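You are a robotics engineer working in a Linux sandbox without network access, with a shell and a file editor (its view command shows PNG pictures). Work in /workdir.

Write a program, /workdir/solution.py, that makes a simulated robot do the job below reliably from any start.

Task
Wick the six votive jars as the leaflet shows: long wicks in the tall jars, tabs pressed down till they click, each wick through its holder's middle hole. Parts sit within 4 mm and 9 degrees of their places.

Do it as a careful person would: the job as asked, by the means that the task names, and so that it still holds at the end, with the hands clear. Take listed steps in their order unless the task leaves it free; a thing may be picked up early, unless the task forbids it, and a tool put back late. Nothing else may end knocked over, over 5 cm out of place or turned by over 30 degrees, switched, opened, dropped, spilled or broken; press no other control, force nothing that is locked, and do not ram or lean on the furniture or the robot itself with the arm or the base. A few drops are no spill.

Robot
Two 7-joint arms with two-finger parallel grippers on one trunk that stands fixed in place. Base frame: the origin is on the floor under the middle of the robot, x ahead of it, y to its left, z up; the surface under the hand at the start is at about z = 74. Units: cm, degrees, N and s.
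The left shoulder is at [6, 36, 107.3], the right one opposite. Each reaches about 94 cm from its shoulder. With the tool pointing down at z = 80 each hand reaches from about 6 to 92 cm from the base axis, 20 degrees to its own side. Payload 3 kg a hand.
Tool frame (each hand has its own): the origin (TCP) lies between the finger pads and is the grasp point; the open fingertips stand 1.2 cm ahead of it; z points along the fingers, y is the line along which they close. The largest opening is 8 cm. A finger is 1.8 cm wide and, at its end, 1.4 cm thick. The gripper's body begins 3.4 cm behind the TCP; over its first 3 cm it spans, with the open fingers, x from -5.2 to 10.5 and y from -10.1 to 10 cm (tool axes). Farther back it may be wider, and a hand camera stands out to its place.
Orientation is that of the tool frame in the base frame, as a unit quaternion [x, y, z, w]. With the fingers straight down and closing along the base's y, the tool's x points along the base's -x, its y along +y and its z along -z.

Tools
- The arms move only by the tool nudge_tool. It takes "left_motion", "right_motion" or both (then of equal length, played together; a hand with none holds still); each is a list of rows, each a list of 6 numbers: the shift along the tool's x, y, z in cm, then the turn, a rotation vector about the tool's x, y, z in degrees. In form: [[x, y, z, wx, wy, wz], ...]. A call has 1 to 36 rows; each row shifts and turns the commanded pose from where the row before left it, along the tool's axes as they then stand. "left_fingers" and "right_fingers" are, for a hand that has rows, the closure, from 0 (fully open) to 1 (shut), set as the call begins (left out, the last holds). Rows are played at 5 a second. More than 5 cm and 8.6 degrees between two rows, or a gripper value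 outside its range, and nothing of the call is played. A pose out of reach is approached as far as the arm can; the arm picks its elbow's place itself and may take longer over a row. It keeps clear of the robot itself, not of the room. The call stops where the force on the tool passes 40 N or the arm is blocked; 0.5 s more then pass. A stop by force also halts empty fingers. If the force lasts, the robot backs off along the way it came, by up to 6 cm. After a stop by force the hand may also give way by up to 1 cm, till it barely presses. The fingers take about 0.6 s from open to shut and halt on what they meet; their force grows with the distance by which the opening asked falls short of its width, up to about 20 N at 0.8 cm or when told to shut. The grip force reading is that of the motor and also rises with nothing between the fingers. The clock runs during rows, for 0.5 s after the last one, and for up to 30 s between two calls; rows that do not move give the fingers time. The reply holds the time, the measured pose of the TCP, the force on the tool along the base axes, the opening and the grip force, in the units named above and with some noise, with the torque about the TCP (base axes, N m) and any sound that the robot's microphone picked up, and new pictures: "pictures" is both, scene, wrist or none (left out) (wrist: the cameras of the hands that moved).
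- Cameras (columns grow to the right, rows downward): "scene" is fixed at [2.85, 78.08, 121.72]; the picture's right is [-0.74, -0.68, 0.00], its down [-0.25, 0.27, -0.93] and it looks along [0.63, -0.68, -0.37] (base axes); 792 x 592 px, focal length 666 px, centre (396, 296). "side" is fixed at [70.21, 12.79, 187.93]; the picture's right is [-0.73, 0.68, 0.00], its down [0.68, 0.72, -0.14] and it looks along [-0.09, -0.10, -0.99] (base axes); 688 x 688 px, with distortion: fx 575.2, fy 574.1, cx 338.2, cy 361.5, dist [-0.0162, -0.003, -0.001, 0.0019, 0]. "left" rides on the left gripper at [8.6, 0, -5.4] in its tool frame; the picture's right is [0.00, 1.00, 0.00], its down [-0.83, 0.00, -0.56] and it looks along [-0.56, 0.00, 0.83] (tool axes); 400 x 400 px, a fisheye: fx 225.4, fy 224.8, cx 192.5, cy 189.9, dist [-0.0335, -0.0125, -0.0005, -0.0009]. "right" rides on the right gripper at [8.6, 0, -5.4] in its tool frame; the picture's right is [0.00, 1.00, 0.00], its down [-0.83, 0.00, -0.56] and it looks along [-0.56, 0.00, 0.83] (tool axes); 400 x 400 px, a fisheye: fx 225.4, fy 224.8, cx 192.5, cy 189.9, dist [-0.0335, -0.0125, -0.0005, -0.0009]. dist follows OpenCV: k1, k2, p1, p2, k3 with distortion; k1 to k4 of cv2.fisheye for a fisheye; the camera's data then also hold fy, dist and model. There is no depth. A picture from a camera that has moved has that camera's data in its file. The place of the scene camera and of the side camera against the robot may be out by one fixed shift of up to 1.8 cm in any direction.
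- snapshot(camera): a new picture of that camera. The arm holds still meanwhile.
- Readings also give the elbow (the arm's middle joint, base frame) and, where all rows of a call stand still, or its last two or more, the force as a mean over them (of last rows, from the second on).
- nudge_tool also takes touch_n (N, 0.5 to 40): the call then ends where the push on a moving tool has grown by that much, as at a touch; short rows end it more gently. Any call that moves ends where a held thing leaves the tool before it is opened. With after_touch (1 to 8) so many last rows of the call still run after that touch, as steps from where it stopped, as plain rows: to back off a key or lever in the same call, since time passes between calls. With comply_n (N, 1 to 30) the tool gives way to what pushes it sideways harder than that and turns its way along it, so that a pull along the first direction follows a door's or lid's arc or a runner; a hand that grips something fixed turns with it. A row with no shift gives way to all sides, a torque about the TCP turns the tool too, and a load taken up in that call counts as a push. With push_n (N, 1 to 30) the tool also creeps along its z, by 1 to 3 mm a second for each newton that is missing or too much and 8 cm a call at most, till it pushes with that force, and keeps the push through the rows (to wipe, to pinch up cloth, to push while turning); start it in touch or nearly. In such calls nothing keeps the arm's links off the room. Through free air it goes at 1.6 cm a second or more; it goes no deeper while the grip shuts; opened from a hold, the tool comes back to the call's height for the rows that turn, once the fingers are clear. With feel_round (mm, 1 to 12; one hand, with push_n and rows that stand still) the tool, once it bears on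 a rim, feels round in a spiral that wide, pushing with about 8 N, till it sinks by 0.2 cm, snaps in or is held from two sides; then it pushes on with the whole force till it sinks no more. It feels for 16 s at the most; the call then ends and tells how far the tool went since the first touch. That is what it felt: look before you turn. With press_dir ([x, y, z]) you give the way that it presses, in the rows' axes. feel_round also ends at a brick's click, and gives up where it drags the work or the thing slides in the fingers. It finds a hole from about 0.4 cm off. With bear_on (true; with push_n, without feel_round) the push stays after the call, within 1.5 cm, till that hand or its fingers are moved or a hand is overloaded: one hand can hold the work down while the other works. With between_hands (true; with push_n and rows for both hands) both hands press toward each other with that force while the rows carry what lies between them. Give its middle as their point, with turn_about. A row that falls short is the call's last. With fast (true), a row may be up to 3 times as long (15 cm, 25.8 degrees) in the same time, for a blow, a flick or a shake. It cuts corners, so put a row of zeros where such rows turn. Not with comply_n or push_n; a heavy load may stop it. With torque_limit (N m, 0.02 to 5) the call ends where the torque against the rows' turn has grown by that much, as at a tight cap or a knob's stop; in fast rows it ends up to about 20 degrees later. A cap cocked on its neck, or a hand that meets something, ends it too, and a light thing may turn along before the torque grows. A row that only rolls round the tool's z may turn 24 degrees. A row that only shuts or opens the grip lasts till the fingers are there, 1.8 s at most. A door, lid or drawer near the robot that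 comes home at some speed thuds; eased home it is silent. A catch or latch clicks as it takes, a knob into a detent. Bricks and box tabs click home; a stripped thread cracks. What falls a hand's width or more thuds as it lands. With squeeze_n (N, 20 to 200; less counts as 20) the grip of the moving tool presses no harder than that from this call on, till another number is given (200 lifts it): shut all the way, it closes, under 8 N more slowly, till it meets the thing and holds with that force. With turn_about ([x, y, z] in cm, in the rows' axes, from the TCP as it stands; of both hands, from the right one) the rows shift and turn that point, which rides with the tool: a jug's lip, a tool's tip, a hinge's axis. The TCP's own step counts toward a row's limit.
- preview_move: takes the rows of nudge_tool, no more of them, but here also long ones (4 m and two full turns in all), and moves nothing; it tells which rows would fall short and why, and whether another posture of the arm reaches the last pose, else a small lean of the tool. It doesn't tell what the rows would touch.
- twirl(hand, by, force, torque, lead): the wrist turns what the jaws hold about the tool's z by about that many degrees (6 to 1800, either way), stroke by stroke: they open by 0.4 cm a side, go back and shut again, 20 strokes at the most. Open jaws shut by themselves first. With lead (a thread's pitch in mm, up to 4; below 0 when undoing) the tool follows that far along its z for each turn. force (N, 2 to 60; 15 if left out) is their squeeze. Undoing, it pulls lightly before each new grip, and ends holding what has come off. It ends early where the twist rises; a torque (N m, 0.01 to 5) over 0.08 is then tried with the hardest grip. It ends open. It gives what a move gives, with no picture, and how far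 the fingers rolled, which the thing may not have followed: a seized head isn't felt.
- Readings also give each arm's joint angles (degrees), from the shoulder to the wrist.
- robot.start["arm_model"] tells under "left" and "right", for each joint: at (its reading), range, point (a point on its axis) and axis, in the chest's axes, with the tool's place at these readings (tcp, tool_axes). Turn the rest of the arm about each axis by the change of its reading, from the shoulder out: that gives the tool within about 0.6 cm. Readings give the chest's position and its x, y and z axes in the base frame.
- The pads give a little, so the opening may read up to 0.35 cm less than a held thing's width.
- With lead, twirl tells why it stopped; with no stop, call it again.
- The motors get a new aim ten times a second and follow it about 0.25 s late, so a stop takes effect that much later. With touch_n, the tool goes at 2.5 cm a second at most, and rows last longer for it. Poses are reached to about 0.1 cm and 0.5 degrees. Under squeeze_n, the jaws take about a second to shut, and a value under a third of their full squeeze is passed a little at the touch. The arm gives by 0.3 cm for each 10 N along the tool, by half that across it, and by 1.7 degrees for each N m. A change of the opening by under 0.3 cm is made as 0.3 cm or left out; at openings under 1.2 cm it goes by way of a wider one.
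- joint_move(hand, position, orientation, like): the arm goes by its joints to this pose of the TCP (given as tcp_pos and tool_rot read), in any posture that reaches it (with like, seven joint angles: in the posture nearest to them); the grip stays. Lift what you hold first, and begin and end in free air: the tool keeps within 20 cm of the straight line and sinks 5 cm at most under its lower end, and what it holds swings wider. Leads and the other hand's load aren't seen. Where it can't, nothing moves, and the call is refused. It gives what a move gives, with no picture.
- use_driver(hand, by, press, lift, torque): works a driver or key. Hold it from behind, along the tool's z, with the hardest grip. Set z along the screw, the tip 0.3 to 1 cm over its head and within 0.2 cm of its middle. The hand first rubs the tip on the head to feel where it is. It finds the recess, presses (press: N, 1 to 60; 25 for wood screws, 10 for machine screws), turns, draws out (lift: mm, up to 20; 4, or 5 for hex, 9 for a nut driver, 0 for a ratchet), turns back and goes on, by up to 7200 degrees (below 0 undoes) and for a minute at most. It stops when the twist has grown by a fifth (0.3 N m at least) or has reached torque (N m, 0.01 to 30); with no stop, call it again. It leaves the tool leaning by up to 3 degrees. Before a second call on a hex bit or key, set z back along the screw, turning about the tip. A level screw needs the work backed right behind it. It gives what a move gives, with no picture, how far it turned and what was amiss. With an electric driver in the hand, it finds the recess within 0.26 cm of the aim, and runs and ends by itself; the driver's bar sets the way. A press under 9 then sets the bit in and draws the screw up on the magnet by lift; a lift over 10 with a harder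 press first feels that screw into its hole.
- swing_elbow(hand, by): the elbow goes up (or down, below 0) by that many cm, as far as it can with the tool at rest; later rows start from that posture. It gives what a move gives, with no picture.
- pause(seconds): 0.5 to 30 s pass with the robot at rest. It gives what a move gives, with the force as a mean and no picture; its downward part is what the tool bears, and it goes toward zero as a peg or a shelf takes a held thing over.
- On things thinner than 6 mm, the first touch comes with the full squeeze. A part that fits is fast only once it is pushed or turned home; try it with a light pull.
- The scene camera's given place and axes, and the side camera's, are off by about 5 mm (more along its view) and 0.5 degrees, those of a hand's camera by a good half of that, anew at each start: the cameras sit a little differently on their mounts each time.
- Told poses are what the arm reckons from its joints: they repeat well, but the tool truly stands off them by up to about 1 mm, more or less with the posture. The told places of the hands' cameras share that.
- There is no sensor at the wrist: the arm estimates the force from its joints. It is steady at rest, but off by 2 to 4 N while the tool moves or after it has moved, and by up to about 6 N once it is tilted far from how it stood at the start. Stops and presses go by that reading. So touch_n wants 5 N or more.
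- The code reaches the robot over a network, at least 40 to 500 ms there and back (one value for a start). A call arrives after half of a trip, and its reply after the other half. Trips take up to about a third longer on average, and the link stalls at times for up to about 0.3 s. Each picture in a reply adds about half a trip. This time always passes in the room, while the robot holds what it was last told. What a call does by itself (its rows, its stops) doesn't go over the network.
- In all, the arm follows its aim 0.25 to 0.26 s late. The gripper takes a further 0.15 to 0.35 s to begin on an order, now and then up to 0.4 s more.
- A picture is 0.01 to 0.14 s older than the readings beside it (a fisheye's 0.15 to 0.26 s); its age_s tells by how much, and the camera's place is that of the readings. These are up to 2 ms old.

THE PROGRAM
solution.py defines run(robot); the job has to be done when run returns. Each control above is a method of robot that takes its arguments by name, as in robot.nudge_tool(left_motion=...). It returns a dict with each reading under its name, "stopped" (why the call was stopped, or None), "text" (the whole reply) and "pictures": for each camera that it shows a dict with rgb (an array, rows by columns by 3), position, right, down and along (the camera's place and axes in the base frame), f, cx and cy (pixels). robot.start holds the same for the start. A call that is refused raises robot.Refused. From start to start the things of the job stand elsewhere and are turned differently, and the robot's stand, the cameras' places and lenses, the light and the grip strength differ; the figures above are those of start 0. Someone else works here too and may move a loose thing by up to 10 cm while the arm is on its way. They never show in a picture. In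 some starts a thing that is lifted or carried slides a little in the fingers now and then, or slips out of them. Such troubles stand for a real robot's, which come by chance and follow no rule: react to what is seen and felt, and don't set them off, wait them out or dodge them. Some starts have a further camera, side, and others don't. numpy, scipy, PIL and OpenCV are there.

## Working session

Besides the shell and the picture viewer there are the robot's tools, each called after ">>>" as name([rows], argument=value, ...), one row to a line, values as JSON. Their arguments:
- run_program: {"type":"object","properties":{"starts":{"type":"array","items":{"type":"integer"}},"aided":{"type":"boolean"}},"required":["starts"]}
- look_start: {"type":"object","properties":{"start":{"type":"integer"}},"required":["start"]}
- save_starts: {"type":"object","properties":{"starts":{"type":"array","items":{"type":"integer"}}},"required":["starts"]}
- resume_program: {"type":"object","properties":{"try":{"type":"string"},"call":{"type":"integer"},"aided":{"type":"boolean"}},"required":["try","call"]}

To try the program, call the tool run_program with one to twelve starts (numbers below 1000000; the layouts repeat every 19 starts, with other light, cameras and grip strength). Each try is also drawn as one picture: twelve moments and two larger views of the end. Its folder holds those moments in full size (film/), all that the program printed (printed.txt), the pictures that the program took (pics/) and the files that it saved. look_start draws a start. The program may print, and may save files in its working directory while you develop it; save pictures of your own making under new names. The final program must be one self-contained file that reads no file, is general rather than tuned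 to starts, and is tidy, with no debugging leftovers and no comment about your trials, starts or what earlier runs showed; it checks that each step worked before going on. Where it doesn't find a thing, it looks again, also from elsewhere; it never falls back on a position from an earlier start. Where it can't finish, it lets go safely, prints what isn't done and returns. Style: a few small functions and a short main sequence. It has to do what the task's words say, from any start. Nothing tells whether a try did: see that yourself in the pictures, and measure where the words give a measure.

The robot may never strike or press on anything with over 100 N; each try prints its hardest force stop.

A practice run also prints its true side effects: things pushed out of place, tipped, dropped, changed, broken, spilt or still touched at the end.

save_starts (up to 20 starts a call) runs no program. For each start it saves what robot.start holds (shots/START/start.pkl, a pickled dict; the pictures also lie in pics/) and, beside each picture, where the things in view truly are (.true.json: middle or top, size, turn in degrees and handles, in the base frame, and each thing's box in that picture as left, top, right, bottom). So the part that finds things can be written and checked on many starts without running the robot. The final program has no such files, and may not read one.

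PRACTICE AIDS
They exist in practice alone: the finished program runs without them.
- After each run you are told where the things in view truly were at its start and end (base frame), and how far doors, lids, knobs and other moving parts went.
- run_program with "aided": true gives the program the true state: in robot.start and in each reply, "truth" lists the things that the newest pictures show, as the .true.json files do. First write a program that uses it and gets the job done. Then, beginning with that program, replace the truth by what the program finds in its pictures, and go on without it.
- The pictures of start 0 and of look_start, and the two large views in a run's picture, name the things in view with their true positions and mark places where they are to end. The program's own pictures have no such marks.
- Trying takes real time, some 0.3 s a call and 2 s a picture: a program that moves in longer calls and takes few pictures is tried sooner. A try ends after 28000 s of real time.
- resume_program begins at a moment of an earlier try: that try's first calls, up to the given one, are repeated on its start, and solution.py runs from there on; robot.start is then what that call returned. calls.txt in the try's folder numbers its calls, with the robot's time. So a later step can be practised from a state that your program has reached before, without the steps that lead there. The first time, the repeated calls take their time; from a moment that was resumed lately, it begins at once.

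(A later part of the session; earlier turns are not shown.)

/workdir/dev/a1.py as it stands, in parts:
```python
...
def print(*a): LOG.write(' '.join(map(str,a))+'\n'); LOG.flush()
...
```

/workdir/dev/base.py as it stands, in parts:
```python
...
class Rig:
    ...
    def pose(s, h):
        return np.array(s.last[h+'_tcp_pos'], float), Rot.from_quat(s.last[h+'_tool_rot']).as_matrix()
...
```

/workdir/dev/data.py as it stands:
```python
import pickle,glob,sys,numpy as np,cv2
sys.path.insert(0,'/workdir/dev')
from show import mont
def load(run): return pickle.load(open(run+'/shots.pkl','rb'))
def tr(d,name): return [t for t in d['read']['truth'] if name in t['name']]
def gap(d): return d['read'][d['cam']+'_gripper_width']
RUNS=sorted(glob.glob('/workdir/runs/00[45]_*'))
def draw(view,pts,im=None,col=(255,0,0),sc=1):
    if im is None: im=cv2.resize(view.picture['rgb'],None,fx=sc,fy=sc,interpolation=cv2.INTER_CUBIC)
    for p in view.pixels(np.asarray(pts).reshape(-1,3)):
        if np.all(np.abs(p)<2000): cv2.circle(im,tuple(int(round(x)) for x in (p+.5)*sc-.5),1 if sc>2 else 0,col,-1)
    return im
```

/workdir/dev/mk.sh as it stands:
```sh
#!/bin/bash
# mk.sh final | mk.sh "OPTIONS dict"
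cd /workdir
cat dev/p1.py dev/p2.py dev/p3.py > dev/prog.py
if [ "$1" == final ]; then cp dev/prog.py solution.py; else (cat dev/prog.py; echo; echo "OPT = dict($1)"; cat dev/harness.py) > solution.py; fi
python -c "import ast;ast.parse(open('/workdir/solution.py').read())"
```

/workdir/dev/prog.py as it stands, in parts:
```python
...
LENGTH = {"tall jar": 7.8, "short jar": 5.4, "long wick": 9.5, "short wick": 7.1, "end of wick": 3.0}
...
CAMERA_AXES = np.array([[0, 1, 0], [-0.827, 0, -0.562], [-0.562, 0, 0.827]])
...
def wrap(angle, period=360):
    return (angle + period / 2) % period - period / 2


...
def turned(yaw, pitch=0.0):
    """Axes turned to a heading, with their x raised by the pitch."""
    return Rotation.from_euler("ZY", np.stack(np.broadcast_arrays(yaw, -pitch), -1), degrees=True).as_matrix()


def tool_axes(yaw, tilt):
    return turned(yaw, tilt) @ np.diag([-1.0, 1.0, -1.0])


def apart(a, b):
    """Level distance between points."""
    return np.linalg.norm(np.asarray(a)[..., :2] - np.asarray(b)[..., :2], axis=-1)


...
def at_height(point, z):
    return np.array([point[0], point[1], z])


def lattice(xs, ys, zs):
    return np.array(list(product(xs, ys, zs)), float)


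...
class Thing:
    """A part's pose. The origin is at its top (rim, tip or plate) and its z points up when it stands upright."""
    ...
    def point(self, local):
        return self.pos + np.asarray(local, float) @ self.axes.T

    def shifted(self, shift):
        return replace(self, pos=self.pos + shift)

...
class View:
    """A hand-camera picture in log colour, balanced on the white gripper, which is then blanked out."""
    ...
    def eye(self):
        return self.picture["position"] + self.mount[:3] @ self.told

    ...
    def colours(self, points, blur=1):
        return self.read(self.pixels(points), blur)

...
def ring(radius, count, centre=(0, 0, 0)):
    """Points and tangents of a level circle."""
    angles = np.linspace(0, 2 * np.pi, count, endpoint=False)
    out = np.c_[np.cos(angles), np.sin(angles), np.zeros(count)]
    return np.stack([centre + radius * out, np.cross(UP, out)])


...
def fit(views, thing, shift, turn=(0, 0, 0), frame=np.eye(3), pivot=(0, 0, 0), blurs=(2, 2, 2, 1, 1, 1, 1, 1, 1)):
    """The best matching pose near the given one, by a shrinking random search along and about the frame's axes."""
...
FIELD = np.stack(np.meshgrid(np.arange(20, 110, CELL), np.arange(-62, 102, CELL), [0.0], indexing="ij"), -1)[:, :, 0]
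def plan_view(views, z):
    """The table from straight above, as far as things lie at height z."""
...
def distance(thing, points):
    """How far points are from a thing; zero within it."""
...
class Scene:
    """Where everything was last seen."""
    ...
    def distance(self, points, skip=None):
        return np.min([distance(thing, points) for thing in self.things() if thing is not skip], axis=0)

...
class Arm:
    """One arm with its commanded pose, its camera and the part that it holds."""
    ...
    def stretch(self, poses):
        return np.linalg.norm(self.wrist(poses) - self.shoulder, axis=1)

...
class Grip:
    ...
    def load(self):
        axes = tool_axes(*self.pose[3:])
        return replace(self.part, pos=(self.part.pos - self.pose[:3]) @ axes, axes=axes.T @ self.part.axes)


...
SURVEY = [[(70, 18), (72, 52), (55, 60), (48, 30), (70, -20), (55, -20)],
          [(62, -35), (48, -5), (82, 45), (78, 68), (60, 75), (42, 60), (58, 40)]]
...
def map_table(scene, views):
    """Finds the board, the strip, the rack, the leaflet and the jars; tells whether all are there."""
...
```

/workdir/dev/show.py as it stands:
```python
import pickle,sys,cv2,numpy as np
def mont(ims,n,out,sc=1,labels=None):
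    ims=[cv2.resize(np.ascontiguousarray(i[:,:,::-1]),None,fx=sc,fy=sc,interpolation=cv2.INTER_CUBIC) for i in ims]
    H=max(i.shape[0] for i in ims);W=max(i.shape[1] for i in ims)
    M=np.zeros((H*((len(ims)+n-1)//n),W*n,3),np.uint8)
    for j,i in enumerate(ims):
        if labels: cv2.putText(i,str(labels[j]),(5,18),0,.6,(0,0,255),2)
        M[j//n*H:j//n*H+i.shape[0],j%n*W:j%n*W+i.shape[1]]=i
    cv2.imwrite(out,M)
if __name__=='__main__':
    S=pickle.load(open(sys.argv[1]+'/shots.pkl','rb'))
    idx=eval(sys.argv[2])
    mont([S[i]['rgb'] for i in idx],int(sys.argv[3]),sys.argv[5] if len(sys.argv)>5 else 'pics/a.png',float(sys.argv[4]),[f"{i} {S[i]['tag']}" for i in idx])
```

```bash
cd /workdir && grep -nE "didn't get hold" -B8 -A26 runs/009_start6/log.txt | cut -c1-300 | grep -vE "likeliest|^[0-9]+-  +<"; for s in 1 2 4 5 6 9 12; do echo -n "$s: "; grep -c "preview short" runs/009_start$s/log.txt; done; grep -h '!!' runs/009_start{1,2,4,5,6,9,12}/log.txt | grep -v snap | cut -c1-330
```

```text
79- 194.1 #93    shot 26 left [ 57.48  22.78  87.   -15.17  -0.34] seat_jar/release
80- 194.1 #93    confirm <tall jar [57.53 22.78 78.9 ] y0 l0 s0.00 | err [-0.17  0.08 -0.  ]> -> <tall jar [57.46 22.77 78.9 ] y0 l0 s0.65 | err [-0.24  0.07 -0.  ]>
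81- 194.1 #93 DONE seat_jar <tall jar [57.46 22.77 78.9 ] y0 l0 s0.65 | err [-0.24  0.07 -0.  ]>
82- 194.1 #94 PICK left <short jar [33.26 26.26 76.7 ] y0 l0 s0.63 | err [-0.64 -0.04  0.  ]> (0, 0, -0.8) [ 33.26  26.26  78.6  -15.     0.  ] gap 8.0 cost 0.1
83- 199.2 #96    shot 27 left [ 33.26  26.26  84.   -15.     0.  ] pick
84- 199.2 #96    confirm <short jar [33.26 26.26 76.7 ] y0 l0 s0.63 | err [-0.64 -0.04  0.  ]> -> <short jar [33.68 26.3  76.7 ] y0 l0 s0.77 | err [-0.22 -0.    0.  ]>
85- 203.6 #100    !! ['stops so far: 1'] stopped in row 2 (left hand): the arm was blocked (arm near the robot's body); the commanded pose is now the measured one
86- 203.6 #100    lower left 1.88 [-0.8  0.7  0.4] 
87: 203.6 #100 SETBACK the fingers didn't get hold of a short jar
88- 203.6 #100 SEARCH short jar [33.68 26.3  76.7 ] [([40.4, 46.8, 76.7], -60.0, 0), ([33.9, 26.3, 76.7], -107.0, 0), ([48.9, 57.5, 76.7], -138.0, 0)]
89- 206.1 #101    !! ['stops so far: 1'] None
90- 206.9 #102    !! ['stops so far: 1'] None
91- 207.7 #103    !! ['stops so far: 1'] None
92- 210.1 #104    !! ['stops so far: 1'] None
93- 211.1 #105    !! ['stops so far: 1'] None
94- 211.1 #105    shot 28 left [ 36.23  25.4   95.15 -19.32 -30.  ] search/look_at
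95- 215.2 #106    !! ['stops so far: 1'] None
96- 216.2 #107    !! ['stops so far: 1'] None
97- 216.2 #107    shot 29 left [ 32.36  33.31  94.1  -79.32   0.  ] search/look_at
98- 223.2 #108    !! ['stops so far: 1'] None
99- 224.2 #109    !! ['stops so far: 1'] None
100- 224.2 #109    shot 30 left [28.27 21.64 93.97 40.68  0.  ] search/look_at
105- 240.5 #110    !! ['stops so far: 1'] None
106- 241.4 #111    !! ['stops so far: 1'] None
107- 241.4 #111    shot 31 left [ 33.51  25.6   89.53  70.59 -10.  ] search/examine/look_at
108- 246.8 #112    !! ['stops so far: 1'] None
109- 247.8 #113    !! ['stops so far: 1'] None
110- 247.8 #113    shot 32 left [ 33.1   26.45  88.18 -19.41 -10.  ] search/examine/look_at
111- 253.1 #114    !! ['stops so far: 1'] None
112- 254.0 #115    !! ['stops so far: 1'] None
113- 254.0 #115    shot 33 left [  33.95   26.86   88.06 -109.41  -10.  ] search/examine/look_at
1: 17
2: 0
4: 14
5: 34
6: 0
9: 9
12: 6
 149.5 #57    !! ['the left tool went since the first touch: [-0.1, 0.01, -0.82]'] stopped in row 6 (left hand): it sank and bears again, or is held from two sides; the commanded pose is now the measured one
 203.6 #100    !! ['stops so far: 1'] stopped in row 2 (left hand): the arm was blocked (arm near the robot's body); the commanded pose is now the measured one
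 206.1 #101    !! ['stops so far: 1'] None
 206.9 #102    !! ['stops so far: 1'] None
 207.7 #103    !! ['stops so far: 1'] None
 210.1 #104    !! ['stops so far: 1'] None
 211.1 #105    !! ['stops so far: 1'] None
 215.2 #106    !! ['stops so far: 1'] None
 216.2 #107    !! ['stops so far: 1'] None
 223.2 #108    !! ['stops so far: 1'] None
 224.2 #109    !! ['stops so far: 1'] None
 240.5 #110    !! ['stops so far: 1'] None
 241.4 #111    !! ['stops so far: 1'] None
 246.8 #112    !! ['stops so far: 1'] None
 247.8 #113    !! ['stops so far: 1'] None
 253.1 #114    !! ['stops so far: 1'] None
 254.0 #115    !! ['stops so far: 1'] None
 261.4 #117    !! ['stops so far: 1'] None
 262.3 #118    !! ['stops so far: 1'] None
 263.3 #119    !! ['stops so far: 1'] None
 264.1 #120    !! ['stops so far: 1'] None
 265.8 #121    !! ['stops so far: 1'] None
 267.6 #122    !! ['stops so far: 1'] None
 268.7 #123    !! ['stops so far: 1'] None
 271.2 #124    !! ['stops so far: 1'] None
 272.2 #125    !! ['stops so far: 1'] None
 273.0 #126    !! ['stops so far: 1'] None
 274.7 #127    !! ['stops so far: 1'] stopped in row 5 (left hand): the force on the tool changed by as much as was asked; the commanded pose now lies on the row's line, as far along as the tool got
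 276.5 #128    !! ['stops so far: 1'] None
 277.7 #129    !! ['stops so far: 1'] None
 278.4 #130    !! ['stops so far: 1'] None
 279.4 #131    !! ['stops so far: 1'] None
 284.0 #133    !! ['stops so far: 1'] None
 285.0 #134    !! ['stops so far: 1'] None
 285.8 #135    !! ['stops so far: 1'] None
 286.6 #136    !! ['stops so far: 1'] None
 288.3 #137    !! ['stops so far: 1'] None
 290.1 #138    !! ['stops so far: 1'] None
 291.2 #139    !! ['stops so far: 1'] None
 294.4 #140    !! ['stops so far: 1'] None
 295.3 #141    !! ['stops so far: 1'] None
 296.2 #142    !! ['stops so far: 1'] None
 296.9 #143    !! ['stops so far: 1'] None
 298.8 #144    !! ['stops so far: 1'] stopped in row 6 (left hand): the force on the tool changed by as much as was asked; the commanded pose now lies on the row's line, as far along as the tool got
 300.4 #145    !! ['stops so far: 1'] None
 301.6 #146    !! ['stops so far: 1'] None
 302.3 #147    !! ['stops so far: 1'] None
 303.3 #148    !! ['stops so far: 1'] None
 307.7 #150    !! ['stops so far: 1'] None
 308.6 #151    !! ['stops so far: 1'] None
 309.5 #152    !! ['stops so far: 1'] None
 310.2 #153    !! ['stops so far: 1'] None
 311.8 #154    !! ['stops so far: 1'] None
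 313.7 #155    !! ['stops so far: 1'] None
 314.8 #156    !! ['stops so far: 1'] None
 318.0 #157    !! ['stops so far: 1'] None
 318.9 #158    !! ['stops so far: 1'] None
 319.8 #159    !! ['stops so far: 1'] None
 320.5 #160    !! ['stops so far: 1'] None
 322.4 #161    !! ['stops so far: 1'] stopped in row 6 (left hand): the force on the tool changed by as much as was asked; the commanded pose now lies on the row's line, as far along as the tool got
 324.1 #162    !! ['stops so far: 1'] None
 325.4 #163    !! ['stops so far: 1'] None
 326.1 #164    !! ['stops so far: 1'] None
 327.1 #165    !! ['stops so far: 1'] None
 329.2 #167    !! ['stops so far: 1'] None
 333.8 #168    !! ['stops so far: 1'] None
 334.7 #169    !! ['stops so far: 1'] None
 335.5 #170    !! ['stops so far: 1'] None
 337.1 #171    !! ['stops so far: 1'] None
 338.8 #172    !! ['stops so far: 1'] None
 339.9 #173    !! ['stops so far: 1'] None
 341.9 #174    !! ['stops so far: 1'] None
 342.8 #175    !! ['stops so far: 1'] None
 344.2 #176    !! ['stops so far: 1'] None
 346.1 #177    !! ['stops so far: 1'] stopped in row 7 (left hand): the force on the tool changed by as much as was asked; the commanded pose now lies on the row's line, as far along as the tool got
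 350.1 #179    !! ['stops so far: 1'] None
 351.3 #180    !! ['stops so far: 1'] None
 352.1 #181    !! ['stops so far: 1'] None
 353.0 #182    !! ['stops so far: 1'] None
 356.0 #184    !! ['stops so far: 1'] None
 357.0 #185    !! ['stops so far: 1'] None
 357.8 #186    !! ['stops so far: 1'] None
 358.6 #187    !! ['stops so far: 1'] None
 360.1 #188    !! ['stops so far: 1'] None
 361.9 #189    !! ['stops so far: 1'] None
 362.9 #190    !! ['stops so far: 1'] None
 366.3 #191    !! ['stops so far: 1'] None
 367.2 #192    !! ['stops so far: 1'] None
 368.5 #193    !! ['stops so far: 1'] None
 369.2 #194    !! ['stops so far: 1'] None
 372.9 #196    !! ['stops so far: 1'] None
 374.1 #197    !! ['stops so far: 1'] None
 374.9 #198    !! ['stops so far: 1'] None
 375.9 #199    !! ['stops so far: 1'] None
 380.3 #201    !! ['stops so far: 1'] None
 381.3 #202    !! ['stops so far: 1'] None
 382.1 #203    !! ['stops so far: 1'] None
 382.9 #204    !! ['stops so far: 1'] None
 384.6 #205    !! ['stops so far: 1'] None
 386.5 #206    !! ['stops so far: 1'] None
 387.6 #207    !! ['stops so far: 1'] None
 391.8 #208    !! ['stops so far: 1'] None
 392.7 #209    !! ['stops so far: 1'] None
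 394.0 #210    !! ['stops so far: 1'] None
 394.7 #211    !! ['stops so far: 1'] None
 398.4 #213    !! ['stops so far: 1'] None
 399.6 #214    !! ['stops so far: 1'] None
 400.4 #215    !! ['stops so far: 1'] None
 401.4 #216    !! ['stops so far: 1'] None
 406.2 #218    !! ['stops so far: 1'] None
 407.2 #219    !! ['stops so far: 1'] None
 408.0 #220    !! ['stops so far: 1'] None
 408.8 #221    !! ['stops so far: 1'] None
 410.5 #222    !! ['stops so far: 1'] None
 412.3 #223    !! ['stops so far: 1'] None
 413.3 #224    !! ['stops so far: 1'] None
 416.5 #225    !! ['stops so far: 1'] None
 417.4 #226    !! ['stops so far: 1'] None
 418.5 #227    !! ['stops so far: 1'] None
 419.2 #228    !! ['stops so far: 1'] None
 422.7 #230    !! ['stops so far: 1'] None
 423.9 #231    !! ['stops so far: 1'] None
 424.7 #232    !! ['stops so far: 1'] None
 425.6 #233    !! ['stops so far: 1'] None
 429.4 #235    !! ['stops so far: 1'] None
 430.4 #236    !! ['stops so far: 1'] None
 431.2 #237    !! ['stops so far: 1'] None
 432.0 #238    !! ['stops so far: 1'] None
 433.6 #239    !! ['stops so far: 1'] None
 435.3 #240    !! ['stops so far: 1'] None
 436.4 #241    !! ['stops so far: 1'] None
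 440.6 #242    !! ['stops so far: 1'] None
 441.5 #243    !! ['stops so far: 1'] None
 442.6 #244    !! ['stops so far: 1'] None
 446.3 #246    !! ['stops so far: 1'] None
 447.5 #247    !! ['stops so far: 1'] None
 448.3 #248    !! ['stops so far: 1'] None
 449.2 #249    !! ['stops so far: 1'] None
 454.3 #251    !! ['stops so far: 1'] None
 455.2 #252    !! ['stops so far: 1'] None
 456.1 #253    !! ['stops so far: 1'] None
 456.8 #254    !! ['stops so far: 1'] None
 458.4 #255    !! ['stops so far: 1'] None
 460.1 #256    !! ['stops so far: 1'] None
 461.3 #257    !! ['stops so far: 1'] None
 466.3 #258    !! ['stops so far: 1'] None
 467.2 #259    !! ['stops so far: 1'] None
 468.3 #260    !! ['stops so far: 1'] None
 469.0 #261    !! ['stops so far: 1'] None
 472.7 #263    !! ['stops so far: 1'] None
 473.9 #264    !! ['stops so far: 1'] None
 474.7 #265    !! ['stops so far: 1'] None
 475.6 #266    !! ['stops so far: 1'] None
 481.5 #268    !! ['stops so far: 1'] None
 482.5 #269    !! ['stops so far: 1'] None
 483.3 #270    !! ['stops so far: 1'] None
 484.1 #271    !! ['stops so far: 1'] None
 485.6 #272    !! ['stops so far: 1'] None
 487.4 #273    !! ['stops so far: 1'] None
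 488.5 #274    !! ['stops so far: 1'] None
 491.8 #275    !! ['stops so far: 1'] None
 492.8 #276    !! ['stops so far: 1'] None
 494.0 #277    !! ['stops so far: 1'] None
 495.0 #278    !! ['stops so far: 1'] None
 496.1 #279    !! ['stops so far: 1'] None
 496.8 #280    !! ['stops so far: 1'] None
 499.7 #281    !! ['stops so far: 1'] stopped in row 11 (left hand): the force on the tool changed by as much as was asked; the commanded pose now lies on the row's line, as far along as the tool got
 501.6 #282    !! ['stops so far: 1'] None
 502.8 #283    !! ['stops so far: 1'] None
 503.6 #284    !! ['stops so far: 1'] None
 504.6 #285    !! ['stops so far: 1'] None
 508.8 #287    !! ['stops so far: 1'] None
 509.7 #288    !! ['stops so far: 1'] None
 510.8 #289    !! ['stops so far: 1'] None
 511.5 #290    !! ['stops so far: 1'] None
 513.1 #291    !! ['stops so far: 1'] None
 514.8 #292    !! ['stops so far: 1'] None
 515.7 #293    !! ['stops so far: 1'] None
 519.6 #294    !! ['stops so far: 1'] None
 520.6 #295    !! ['stops so far: 1'] None
 521.8 #296    !! ['stops so far: 1'] None
 522.8 #297    !! ['stops so far: 1'] None
 523.9 #298    !! ['stops so far: 1'] None
 524.6 #299    !! ['stops so far: 1'] None
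 527.4 #300    !! ['stops so far: 1'] stopped in row 11 (left hand): the force on the tool changed by as much as was asked; the commanded pose now lies on the row's line, as far along as the tool got
 529.0 #301    !! ['stops so far: 1'] None
 530.4 #302    !! ['stops so far: 1'] None
 531.1 #303    !! ['stops so far: 1'] None
 532.1 #304    !! ['stops so far: 1'] None
 537.6 #306    !! ['stops so far: 1'] None
 538.5 #307    !! ['stops so far: 1'] None
 539.6 #308    !! ['stops so far: 1'] None
 540.3 #309    !! ['stops so far: 1'] None
 541.9 #310    !! ['stops so far: 1'] None
 543.6 #311    !! ['stops so far: 1'] None
 544.7 #312    !! ['stops so far: 1'] None
 549.6 #313    !! ['stops so far: 1'] None
 550.6 #314    !! ['stops so far: 1'] None
 551.9 #315    !! ['stops so far: 1'] None
 552.9 #316    !! ['stops so far: 1'] None
 554.0 #317    !! ['stops so far: 1'] None
 554.7 #318    !! ['stops so far: 1'] None
 557.6 #319    !! ['stops so far: 1'] stopped in row 11 (left hand): the force on the tool changed by as much as was asked; the commanded pose now lies on the row's line, as far along as the tool got
 559.3 #320    !! ['stops so far: 1'] None
 560.5 #321    !! ['stops so far: 1'] None
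 561.3 #322    !! ['stops so far: 1'] None
 562.3 #323    !! ['stops so far: 1'] None
 567.1 #325    !! ['stops so far: 1'] None
 568.1 #326    !! ['stops so far: 1'] None
 569.0 #327    !! ['stops so far: 1'] None
 570.7 #328    !! ['stops so far: 1'] None
 572.5 #329    !! ['stops so far: 1'] None
 573.5 #330    !! ['stops so far: 1'] None
 577.3 #331    !! ['stops so far: 1'] None
 578.2 #332    !! ['stops so far: 1'] None
 579.5 #333    !! ['stops so far: 1'] None
 580.5 #334    !! ['stops so far: 1'] None
 581.5 #335    !! ['stops so far: 1'] None
 582.3 #336    !! ['stops so far: 1'] None
 585.1 #337    !! ['stops so far: 1'] stopped in row 11 (left hand): the force on the tool changed by as much as was asked; the commanded pose now lies on the row's line, as far along as the tool got
 587.1 #338    !! ['stops so far: 1'] None
 588.3 #339    !! ['stops so far: 1'] None
 589.1 #340    !! ['stops so far: 1'] None
 590.0 #341    !! ['stops so far: 1'] None
 593.6 #343    !! ['stops so far: 1'] None
 594.5 #344    !! ['stops so far: 1'] None
 595.4 #345    !! ['stops so far: 1'] None
 596.1 #346    !! ['stops so far: 1'] None
 597.9 #347    !! ['stops so far: 1'] None
 599.7 #348    !! ['stops so far: 1'] None
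 600.8 #349    !! ['stops so far: 1'] None
 605.6 #350    !! ['stops so far: 1'] None
 606.5 #351    !! ['stops so far: 1'] None
 607.8 #352    !! ['stops so far: 1'] None
 608.7 #353    !! ['stops so far: 1'] None
 609.8 #354    !! ['stops so far: 1'] None
 610.6 #355    !! ['stops so far: 1'] None
 613.4 #356    !! ['stops so far: 1'] stopped in row 11 (left hand): the force on the tool changed by as much as was asked; the commanded pose now lies on the row's line, as far along as the tool got
 615.2 #357    !! ['stops so far: 1'] None
 616.4 #358    !! ['stops so far: 1'] None
 617.2 #359    !! ['stops so far: 1'] None
 618.1 #360    !! ['stops so far: 1'] None
 623.7 #362    !! ['stops so far: 1'] None
 624.7 #363    !! ['stops so far: 1'] None
 625.7 #364    !! ['stops so far: 1'] None
 626.5 #365    !! ['stops so far: 1'] None
 628.0 #366    !! ['stops so far: 1'] None
 629.6 #367    !! ['stops so far: 1'] None
 630.5 #368    !! ['stops so far: 1'] None
 635.5 #369    !! ['stops so far: 1'] None
 636.5 #370    !! ['stops so far: 1'] None
 637.7 #371    !! ['stops so far: 1'] None
 638.7 #372    !! ['stops so far: 1'] None
 639.8 #373    !! ['stops so far: 1'] None
 640.6 #374    !! ['stops so far: 1'] None
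 643.4 #375    !! ['stops so far: 1'] stopped in row 11 (left hand): the force on the tool changed by as much as was asked; the commanded pose now lies on the row's line, as far along as the tool got
 645.2 #376    !! ['stops so far: 1'] None
 646.4 #377    !! ['stops so far: 1'] None
 647.1 #378    !! ['stops so far: 1'] None
 648.1 #379    !! ['stops so far: 1'] None
 649.1 #380    !! ['stops so far: 1'] None
 654.9 #381    !! ['stops so far: 1'] None
 145.5 #60    !! ['the left tool went since the first touch: [0.03, 0.1, -0.87]'] stopped in row 6 (left hand): it sank and bears again, or is held from two sides; the commanded pose is now the measured one
 221.4 #113    !! ['the left tool went since the first touch: [-0.02, 0.07, -0.86]'] stopped in row 6 (left hand): it sank and bears again, or is held from two sides; the commanded pose is now the measured one
 274.8 #148    !! ['the left tool went since the first touch: [-0.04, 0.06, -0.81]'] stopped in row 6 (left hand): it sank and bears again, or is held from two sides; the commanded pose is now the measured one
```

```bash
cd /workdir && python - <<'E'
import pickle,numpy as np
np.set_printoptions(precision=2,suppress=True,linewidth=200)
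d=pickle.load(open('shots/0/start.pkl','rb'))
print(d.keys())
m=d['arm_model']['left']
print(m if not isinstance(m,dict) else {k:v for k,v in m.items()})
E
head -c 1200 runs/009_start6/calls.txt; grep -n preview runs/009_start12/calls.txt | head -3 | cut -c1-400
```

```text
dict_keys(['stopped', 'text', 'clock', 'left_tcp_pos', 'left_tool_rot', 'left_wrist_force', 'left_ft_torque', 'left_gripper_width', 'left_finger_force', 'left_joint angles', 'left_elbow', 'right_tcp_pos', 'right_tool_rot', 'right_wrist_force', 'right_ft_torque', 'right_gripper_width', 'right_finger_force', 'right_joint angles', 'right_elbow', 'chest position', 'chest axes', 'pictures', 'arm_model'])
{'at': [18.03, 20.29, 2.32, 92.63, -0.88, 67.07, 20.56], 'range': [[-164.0, 164.0], [-99.0, 99.0], [-164.0, 164.0], [6.0, 174.0], [-164.0, 164.0], [-33.0, 179.0], [-209.0, 119.0]], 'point': [[6.0, 36.0, 0.0], [6.0, 36.0, 0.0], [16.42, 32.61, 29.64], [23.67, 29.9, 26.78], [59.84, 16.48, 19.44], [59.84, 16.48, 19.44], [68.09, 13.39, 8.74]], 'axis': [[0.0, 0.0, -1.0], [0.3095, 0.9509, 0.0], [-0.3297, 0.1073, -0.938], [0.3453, 0.9384, -0.014], [-0.8626, 0.3232, 0.3891], [0.3509, 0.9364, 0.0001], [-0.0005, 0.0001, 1.0]], 'slides': [False, False, False, False, False, False, False], 'tcp': [68.09, 13.39, -1.26], 'tool_axes': [[-1.0, -0.0002, -0.0005], [-0.0002, 1.0, -0.0001], [0.0005, -0.0001, -1.0]]}
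1 3.2 s nudge_tool
2 4.1 s nudge_tool
3 7.2 s nudge_tool
4 8.2 s nudge_tool
5 10.2 s nudge_tool
6 11.2 s nudge_tool
7 14.0 s nudge_tool
8 15.0 s nudge_tool
9 18.0 s nudge_tool
10 20.4 s nudge_tool
11 21.3 s nudge_tool
12 23.1 s nudge_tool
13 24.1 s nudge_tool
14 33.7 s nudge_tool
15 34.7 s nudge_tool
16 40.1 s nudge_tool
17 41.0 s nudge_tool
18 46.4 s nudge_tool
19 47.4 s nudge_tool
20 48.5 s nudge_tool
21 49.9 s nudge_tool
22 50.9 s nudge_tool
23 61.6 s nudge_tool
24 62.6 s nudge_tool
25 67.5 s nudge_tool
26 68.5 s nudge_tool
27 69.6 s nudge_tool
28 75.8 s nudge_tool
29 83.7 s nudge_tool
30 86.9 s nudge_tool
31 87.8 s nudge_tool
32 93.2 s nudge_tool
33 94.2 s nudge_tool
34 99.5 s nudge_tool
35 100.5 s nudge_tool
36 101.6 s nudge_tool
37 103.0 s nudge_tool
38 103.9 s nudge_tool
39 112.2 s nudge_tool
40 113.1 s nudge_tool
41 118.5 s nudge_tool
42 119.5 s nudge_tool
43 120.5 s preview_move
44 124.1 s nudge_tool
45 125.1 s nudge_tool
46 126.1 s nudge_tool
47 126.9 s nudge_tool
48 128.6 s nudge_tool
49 130.4 s nudge_tool
50 131.5 s nudge_tool
51 134.4 s nudge_tool
52 135.4 s nudge_tool
53 136.2 s nudge_tool
54 137.0 s nudge_tool
55 138.8 s nudge_tool
56 140.5 s nudge_tool
57 141.7 s nu43:43 117.8 s preview_move
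60:60 141.4 s preview_move
76:76 164.0 s preview_move
```

```bash
cd /workdir && grep -v "stops so far: 1'\] None" runs/009_start6/log.txt | grep -A8 "SEARCHED" | cut -c1-200; grep -v "stops so far" runs/009_start12/log.txt | grep -E "PICK|SETDOWN|preview" | tail -22 | cut -c1-200; cat runs/009_start12/printed.txt | tail -5 | cut -c1-200
```

```text
 254.0 #115 SEARCHED True <short jar [33.73 26.23 76.62] y0 l1 s0.73 | err [-0.17 -0.07 -0.08]>
 254.0 #116 PICK left <short jar [33.73 26.23 76.62] y0 l1 s0.73 | err [-0.17 -0.07 -0.08]> (0, 0, -0.8) [ 33.73  26.25  78.52 -15.     0.  ] gap 8.0 cost 0.0
 262.3 #118    shot 34 left [ 33.73  26.25  83.9  -15.     0.  ] pick
 262.3 #118    confirm <short jar [33.73 26.23 76.62] y0 l1 s0.73 | err [-0.17 -0.07 -0.08]> -> <short jar [33.81 26.23 76.62] y0 l1 s0.77 | err [-0.09 -0.07 -0.08]>
 265.8 #121    lower left -0.02 [-1.8  1.2  0.6] 
 267.6 #122    got 5.77 <short jar [33.82 26.26 76.62] y0 l1 s0.77 | err [-0.08 -0.04 -0.08]>
 272.2 #125    shot 35 left [ 44.77   4.49  82.82 -30.    -0.27] seat_jar
 272.2 #125    load <short jar [44.76  4.5  80.91] y-15 l1 s0.77 | err [-0.04 -0.   -0.09]> -> <short jar [44.76  4.5  80.91] y-15 l1 s0.77 | err [-0.04 -0.   -0.09]>
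 274.7 #127    !! ['stops so far: 1'] stopped in row 5 (left hand): the force on the tool changed by as much as was asked; the commanded pose now lies on the row's line, as far along as the tool got
 116.8 #43 PICK left <tall jar [74.35 44.1  77.9 ] y0 l0 s0.60 | err [-0.25 -0.3  -0.  ]> (0, 0, -0.8) [74.35 44.1  81.    0.    0.  ] gap 8.0 cost 0.1
 140.5 #60 PICK left <tall jar [64.98 54.12 77.9 ] y0 l0 s0.68 | err [-0.22 -0.38 -0.  ]> (0, 0, -0.8) [64.98 54.12 81.   15.    0.  ] gap 8.0 cost 0.0
 163.2 #76 PICK left <tall jar [58.8  67.02 77.9 ] y0 l0 s0.62 | err [-0.3  -0.38 -0.  ]> (0, 0, -0.8) [58.8  67.02 81.   30.    0.  ] gap 8.0 cost 0.0
 188.1 #93 PICK left <short jar [74.36 66.37 76.7 ] y0 l0 s0.60 | err [-0.44 -0.33  0.  ]> (0, 0, -0.8) [74.36 66.37 78.6  15.    0.  ] gap 8.0 cost 0.1
 215.0 #110 PICK left <short jar [62.02 75.08 76.7 ] y0 l0 s0.61 | err [-0.38 -0.42  0.  ]> (0, 0, -0.8) [62.02 75.08 78.6  30.    0.  ] gap 8.0 cost 0.1
 239.9 #127 PICK left <short jar [51.4  77.05 76.7 ] y0 l0 s0.56 | err [-0.3  -0.45  0.  ]> (0, 0, -0.8) [51.4  77.05 78.6  45.    0.  ] gap 8.0 cost 0.0
 264.9 #143 PICK left <long wick [74.71  5.99 79.75] y0 l0 s0.71 | err [ 0.01 -0.01  0.05]> (0, 0, -0.7) [ 74.71   5.99  84.3  -15.     0.  ] gap 2.41 cost 0.1
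 290.1 #161 PICK left <long wick [74.46  2.04 79.75] y0 l0 s0.68 | err [0.06 0.04 0.05]> (0, 0, -0.7) [ 74.46   2.04  84.3  -30.     0.  ] gap 2.41 cost 0.0
 313.5 #178 PICK left <long wick [74.14 -1.99 79.75] y0 l0 s0.72 | err [0.04 0.01 0.05]> (0, 0, -0.7) [ 74.14  -1.99  84.3  -30.     0.  ] gap 2.41 cost 1.1
 336.5 #195 PICK left <short wick [73.87 -6.01 78.55] y0 l0 s0.66> (0, 0, -0.7) [ 73.75  -5.94  82.04 -30.    10.  ] gap 2.41 cost 0.6
 362.3 #212 PICK left <short wick [ 73.54 -10.    78.55] y0 l0 s0.65> (0, 0, -0.7) [ 73.31  -9.87  82.14 -30.    20.  ] gap 2.41 cost 1.3
 389.4 #229 PICK left <short wick [ 73.3  -14.01  78.55] y0 l0 s0.69> (0, 0, -0.7) [ 73.07 -13.88  82.14 -30.    20.  ] gap 2.41 cost 1.8
 418.3 #247 PICK left <holder [58.81  7.17 76.45] y163 l0 s0.00 | err [ 0.11 -0.03 -0.05] dy0> (0, 0, -0.1) [ 58.81   7.17  77.7  -16.69   0.  ] gap 2.6 cost 0.4
 446.0 #266 PICK left <holder [57.58  3.06 76.45] y163 l0 s0.00 | err [ 0.08 -0.04 -0.05] dy0> (0, 0, -0.1) [ 57.58   3.06  77.7  -16.69   0.  ] gap 2.6 cost 0.3
 474.9 #285 PICK left <holder [56.34 -1.06 76.45] y163 l0 s0.00 | err [ 0.14  0.04 -0.05] dy0> (0, 0, -0.1) [ 56.34  -1.06  77.7  -16.69   0.  ] gap 2.6 cost 0.3
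 502.4 #347    preview short
 502.4 #349    preview short
 502.4 #351    preview short
 502.4 #491    preview short
 502.4 #493    preview short
 502.4 #495    preview short
 502.4 #591 PICK left <holder [55.11 -5.18 76.45] y163 l0 s0.00 | err [ 0.11  0.02 -0.05] dy0> (0, 0, -0.1) [ 55.11  -5.18  77.7  -16.69   0.  ] gap 2.6 cost 0.4
Not done: no holder can be taken
Not done: no holder can be taken
VERDICT 2 bad; calls 610 clock 769
```

```bash
cd /workdir && cat > /tmp/maps.py <<'E'
import sys,pickle,glob; sys.path.insert(0,'/workdir/dev')
import prog as P, numpy as np, cv2
from data import load,mont
np.set_printoptions(precision=1,suppress=True,linewidth=200)
out={};ims=[]
for s in range(13):
    run=f'/workdir/runs/009_start{s}' if s else '/workdir/runs/008_start0'
    sh=[d for d in load(run) if d['tag']=='survey'][:6]
    views=[P.View(d,np.zeros(6),d['gap']) for d in sh]
    sc=P.Scene(); ok=P.map_table(sc,views)
    b=sc.fixed['board']
    print(s,ok,len(sc.loose),'board',b.pos[:2],'leaf',sc.fixed['leaflet'].pos-b.pos,round(sc.fixed['leaflet'].yaw),'top',P.FIELD[sc.top].min(0)[:2],P.FIELD[sc.top].max(0)[:2])
    out[s]=({k:(t.kind,t.pos,t.axes) for k,t in sc.fixed.items()},sc.top)
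    c=np.nan_to_num(P.plan_view(views,P.TABLE+1),nan=-3); im=np.clip(np.exp(c)*230-20,0,255).astype(np.uint8)[::-1,::-1]
    ims.append(np.ascontiguousarray(im))
pickle.dump(out,open('/tmp/maps.pkl','wb'))
cv2.imwrite('/workdir/pics/a.png',np.vstack([np.hstack(ims[i:i+4]) for i in (0,4,8)])[...,::-1])
E
dev/mk.sh final; python /tmp/maps.py
```

```text
0 True 6 board [60.9  7.2] leaf [34.2  4.  11.1] 11 top [ 43. -55.] [108.  75.]
1 True 6 board [48.5 23.4] leaf [30.2 11.9 11.1] 5 top [ 28.5 -39.5] [98.  88.5]
2 True 6 board [50.8 23.4] leaf [33.9  2.  11.1] 5 top [ 33. -40.] [102.5  89. ]
3 True 6 board [63.4 20. ] leaf [33.7  4.1 11.1] -13 top [ 48.5 -44.5] [108.  85.]
4 True 6 board [64.1 10.6] leaf [33.4 -8.9 11.1] 20 top [ 48. -55.] [108.   74.5]
5 True 6 board [53.6 14.6] leaf [27.1 -5.7 11.1] -1 top [ 32.5 -50. ] [103.  80.]
6 True 6 board [50.8 13.6] leaf [28.3 -5.9 11.1] -13 top [ 27.5 -49.5] [97.5 79.5]
7 False 5 board [58.7 11.9] leaf [29.  -5.5 11.1] -1 top [ 38.  -49.5] [107.5  80. ]
8 True 6 board [55.4 21.5] leaf [28.8  6.3 11.1] -10 top [ 33.  -44.5] [103.   84.5]
9 True 6 board [57.7 22.8] leaf [30.9  0.9 11.1] -4 top [ 38. -45.] [107.   83.5]
10 False 5 board [61.9 16.6] leaf [33.8  0.8 11.1] -1 top [ 43.5 -45. ] [108.   84.5]
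11 True 6 board [58.5 19.9] leaf [29.6 -0.8 11.1] -13 top [ 37.5 -45. ] [107.   84.5]
12 True 6 board [62.5 25.7] leaf [28.6  1.2 11.1] -1 top [ 43. -35.] [108.  94.]
```

View /workdir/pics/a.png

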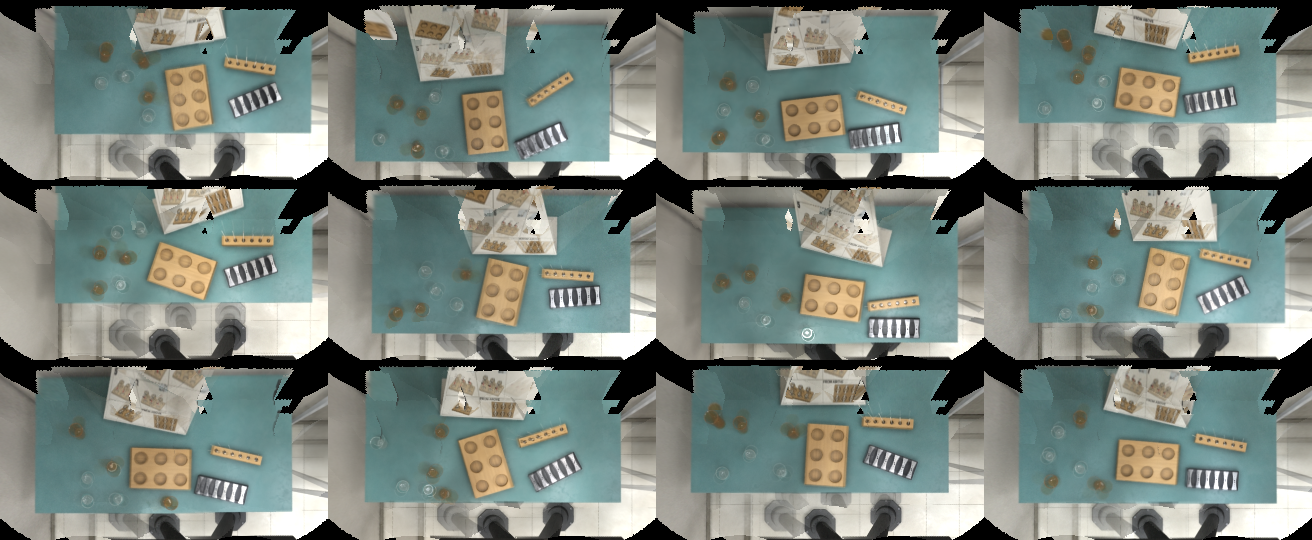

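```bash
cd /workdir && cat > /tmp/t11.py <<'E'
import sys,pickle,glob; sys.path.insert(0,'/workdir/dev')
import prog as P, numpy as np, cv2
from data import load,mont,tr,draw
np.set_printoptions(precision=2,suppress=True,linewidth=200)
for s in (7,10):
    sh=[d for d in load(f'/workdir/runs/009_start{s}') if d['tag']=='survey']
    views=[P.View(d,np.zeros(6),d['gap']) for d in sh[:6]]
    sc=P.Scene(); P.map_table(sc,views)
    for t in tr(sh[0],'jar'):
        c=np.array(t['centre']); kind='tall jar' if 'tall' in t['name'] else 'short jar'
        if min(P.apart(c,j.pos) for j in sc.loose)>1:
            th=P.Thing(kind,P.at_height(c,74+P.LENGTH[kind]),np.eye(3))
            print(s,'missed',kind,c,'room',[(k,round(float(P.distance(v,P.at_height(c,75))),1)) for k,v in sc.fixed.items()],[(round(float(P.apart(c,v.eye))),round(float(P.fit([v],th,(.3,.3,0)).score),2)) for v in views])
    print([(j.kind,j.pos[:2],round(float(j.score),2)) for j in sc.loose])
# board tracking
for tag in ('seat_jar','seat_jar/release','press_wick','press_wick/release','thread_holder/release'):
    E=[]
    for s in (1,2,4,5,6,9,11,12):
        for d in load(f'/workdir/runs/009_start{s}'):
            if d['tag']==tag:
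                b=tr(d,'board')[0]; B=P.Thing('board',P.at_height(b['centre'],76.2),P.turned(b['yaw']))
                f=P.fit([P.View(d,d['mount'],d['gap'])],B.shifted(np.r_[np.random.randn(2)*.3,0]),(.25,.25,0),(0,0,1.5))
                pk=min(P.POCKETS,key=lambda p:P.apart(B.point(p),d['aim']))
                E.append([*(f.pos-B.pos)[:2],P.wrap(f.yaw-B.yaw),f.score,s])
    E=np.array(E); R=E.copy()
    for s in set(E[:,4]): R[E[:,4]==s,:3]-=np.median(E[E[:,4]==s,:3],0)
    print(tag,len(E),'mean',E.mean(0)[:4],'sd within run',R.std(0)[:3],'max',abs(R).max(0)[:3],'min score',E[:,3].min())
E
python /tmp/t11.py
```

```text
7 missed tall jar [84.  36.8 77.9] room [('table', 1.0), ('board', 20.2), ('strip', 44.9), ('rack', 52.3), ('leaflet', 8.9)] [(28, 0.0), (24, 0.24), (42, 0.0), (43, 0.0), (60, 0.0), (67, 0.0)]
[('tall jar', array([67.98, 47.26]), 0.7), ('short jar', array([60.06, 33.62]), 0.68), ('tall jar', array([44.4 , 47.71]), 0.63), ('short jar', array([55.81, 48.09]), 0.57), ('short jar', array([43.07, 60.74]), 0.56)]
10 missed tall jar [78.2 70.2 77.9] room [('table', 1.0), ('board', 44.5), ('strip', 71.8), ('rack', 74.4), ('leaflet', 32.8)] [(54, 0.0), (22, 0.37), (31, 0.06), (54, 0.0), (91, 0.0), (95, 0.0)]
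[('short jar', array([53.38, 38.84]), 0.64), ('tall jar', array([75.99, 58.32]), 0.59), ('short jar', array([62.14, 54.74]), 0.57), ('short jar', array([52.63, 67.61]), 0.55), ('tall jar', array([72.93, 32.74]), 0.5)]
seat_jar 48 mean [-0.08  0.    0.02  0.48] sd within run [0.04 0.06 0.22] max [0.12 0.22 0.54] min score 0.37406351065265775
seat_jar/release 48 mean [-0.1   0.01  0.04  0.51] sd within run [0.06 0.06 0.24] max [0.17 0.19 0.69] min score 0.4013123950586346
press_wick 48 mean [-0.13  0.    0.13  0.47] sd within run [0.08 0.09 0.31] max [0.26 0.26 0.89] min score 0.37593751281272364
press_wick/release 48 mean [-0.13 -0.01  0.11  0.46] sd within run [0.08 0.08 0.3 ] max [0.26 0.22 0.82] min score 0.3535731472301677
thread_holder/release 39 mean [-0.12  0.01  0.12  0.44] sd within run [0.09 0.07 0.37] max [0.22 0.24 1.07] min score 0.3833090941496103
```

```bash
cd /workdir && cat > /tmp/t12.py <<'E'
import sys,pickle,glob; sys.path.insert(0,'/workdir/dev')
import prog as P, numpy as np, cv2
from data import load
d=load('/workdir/runs/009_start2')[0]
V=P.View(d,np.zeros(6),8.0)
st=pickle.load(open('/workdir/shots/0/start.pkl','rb'))
class R: start=st
arms=[P.Arm(R,n,P.Scene()) for n in ('left','right')]
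C=P.lattice(range(30,96,3),range(-38,86,3),[80.])
C=C[(P.apart(C,arms[0].shoulder)<92)|(P.apart(C,arms[1].shoulder)<88)]
def cov(pose):
    ax=P.tool_axes(*pose[3:]); V.picture=dict(d,position=pose[:3]+ax@P.CAMERA_PLACE); V.told=P.CAMERA_AXES@ax.T
    pts=C[:,None]+P.ring(3,8)[0]
    return np.isfinite(V.colours(pts)).all((1,2))&(P.apart(C,V.eye)<29)
def show(n):
    for x in range(93,29,-3): print(''.join((str(min(n[m][0],9)) if n[m][0] else '.') if (m:=(C[:,0]==x)&(C[:,1]==y)).any() else ' ' for y in range(85,-39,-3)))
def test(poses):
    n=0
    for p in poses:
        p=np.array(p,float); a=arms[0] if p[1]>0 else arms[1]; print(p,round(a.stretch(p[None])[0],1),end='; '); n=n+cov(p)
    print(); show(n); return n
if __name__=='__main__':
    test([(x,y,104,0,-20) for x,y in P.SURVEY[0]])
    cand=[np.array(p,float) for p in P.product(range(42,84,4),range(-30,80,5),[104],(-90,-60,-30,0,30,60,90),(-20,0))]
    cand=[p for p in cand if (arms[0] if p[1]>0 else arms[1]).stretch(p[None])[0]<67.5]
    M=np.array([cov(p) for p in cand]); n=np.zeros(len(C)); ch=[]
    for k in range(14):
        i=(M@(0.15**n)).argmax(); n+=M[i]; ch.append(cand[i])
        if k in (6,7,13): test(ch)
E
python /tmp/t12.py
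```

```text
[ 70.  18. 104.   0. -20.] 67.8; [ 72.  52. 104.   0. -20.] 69.2; [ 55.  60. 104.   0. -20.] 55.9; [ 48.  30. 104.   0. -20.] 45.4; [ 70. -20. 104.   0. -20.] 67.3; [ 55. -20. 104.   0. -20.] 53.5; 
       .1111111............         ......
    ....1111111....11111111..   1111111...
  ......1111111....1111111......1111111...
 .......1111111....1111111......1111111...
...1....1111111....2111111......1111111...
...1111111111121112211111111..1111111111..
..1112222222212222222111111222222222222111
..1112222222112222222111112222222222222111
..1112222222122233333211112222222222222111
..1112222222122333333211112222222222222111
1.1122222222222343333211112322232222222211
112222222222233444333211112333332222222222
112222222222233444333221113333332222222222
111222222233334444332222224433332222222222
111222222233334444332222223433332222222222
111122222333333444322222223433322222222222
111112222222223444222222223333222222222222
111111111222222233211111112322221111111222
111111111222222222111111112211111111111111
111111111222222222111111111211111111111111
.11111111122222221111111111211111111111111
.11111111122222211111111111111111111111111
[ 58. -10. 104. -90. -20.] 49.0; [ 58.  50. 104. -90. -20.] 46.4; [ 66.  35. 104.  90. -20.] 54.0; [ 62. -15. 104.  90. -20.] 56.7; [ 62.  60. 104. -90. -20.] 52.0; [ 54.  25. 104.   0. -20.] 51.5; [ 54. -20. 104.  90. -20.] 47.8; 
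       .........1111111....         ......
    11111.....11111111111....   .11111....
  1111111111...11111111111.....1111111111.
 1111122222111.111111111112111122211111111
111122222221111111111111222111122232222221
111222222221112111111112222111123332222222
112222222233222112222233221111122332222222
111222222233333212222223221222222332222222
111222222233333312322223221222222333223222
111222222233333323322223222222222333333222
111222222233433323332223222243333333333322
111222222233444433332223333343333333333322
111222222234444433332223333344333333333322
111222222223334433332223333344333333333322
111222222223222433322223333333333333333222
111222222222222333322223333233233333333222
111222222222222222222223332233233332222222
112222222222223222222233322222122332222222
.11222222223222122222222222222122332222222
..1122222221222111111111222221112332222211
.....1111111222111111111122221111221111111
........1111111111111111111111112111111111
[ 58. -10. 104. -90. -20.] 49.0; [ 58.  50. 104. -90. -20.] 46.4; [ 66.  35. 104.  90. -20.] 54.0; [ 62. -15. 104.  90. -20.] 56.7; [ 62.  60. 104. -90. -20.] 52.0; [ 54.  25. 104.   0. -20.] 51.5; [ 54. -20. 104.  90. -20.] 47.8; [ 78.  35. 104. -90. -20.] 65.7; 
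       1111111112222111....         ......
    111121111122222211111....   .11111....
  111111222211122222222211.....1111111111.
 11111223332221222222222212111122211111111
111122223332222222222222322111122232222221
111222223332223222222223322111123332222222
112222223344333223333344321111122332222222
111222223344444323333334321222222332222222
111222223344444423433334221222222333223222
111222223344444434432223222222222333333222
111222233344544434442223222243333333333322
111222223344555544442223333343333333333322
111222223345555544442223333344333333333322
111222222234445544442223333344333333333322
111222222223333544422223333333333333333222
111222222222222333322223333233233333333222
111222222222222222222223332233233332222222
112222222222223222222233322222122332222222
.11222222223222122222222222222122332222222
..1122222221222111111111222221112332222211
.....1111111222111111111122221111221111111
........1111111111111111111111112111111111
[ 58. -10. 104. -90. -20.] 49.0; [ 58.  50. 104. -90. -20.] 46.4; [ 66.  35. 104.  90. -20.] 54.0; [ 62. -15. 104.  90. -20.] 56.7; [ 62.  60. 104. -90. -20.] 52.0; [ 54.  25. 104.   0. -20.] 51.5; [ 54. -20. 104.  90. -20.] 47.8; [ 78.  35. 104. -90. -20.] 65.7; [ 54.  65. 104. -90. -20.] 46.5; [ 78. -20. 104. -30.   0.] 67.2; [ 74.  30. 104.  60. -20.] 65.3; [ 46.  20. 104.  30. -20.] 43.2; [ 70. -15. 104.  90. -20.] 63.5; [ 74.  65. 104.  30.   0.] 67.4; 
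       22222212122222221111         222211
    2222322223333223222221121   2333332221
  2222223333233333333333222221133333333332
 22222334443443433333333324332244433333333
223344445443444443333333434433344454444443
333444445544445433333334433444345554444444
334444445556555434444455433344344554444444
333444445555566434444445433444444554444444
333444445555555534544545333433344555445444
333444445555545545554434334533333555555444
333444455555655546664444333464444445555544
333444445455677666664445454555444444555544
333444434456777666664445554455444444455544
333444333345567656664445544455454444444433
222333333334445656644445544444454444444333
222333333333333445544445544344355444444333
222333333333332234444445543344355443333332
223333333322223333334444433333233443332222
122333333323223233333333333333233332222222
112233333321223222222222333332223332222211
111112222211223222222222233332222221111111
111111112211112222222222222222222111111111
```

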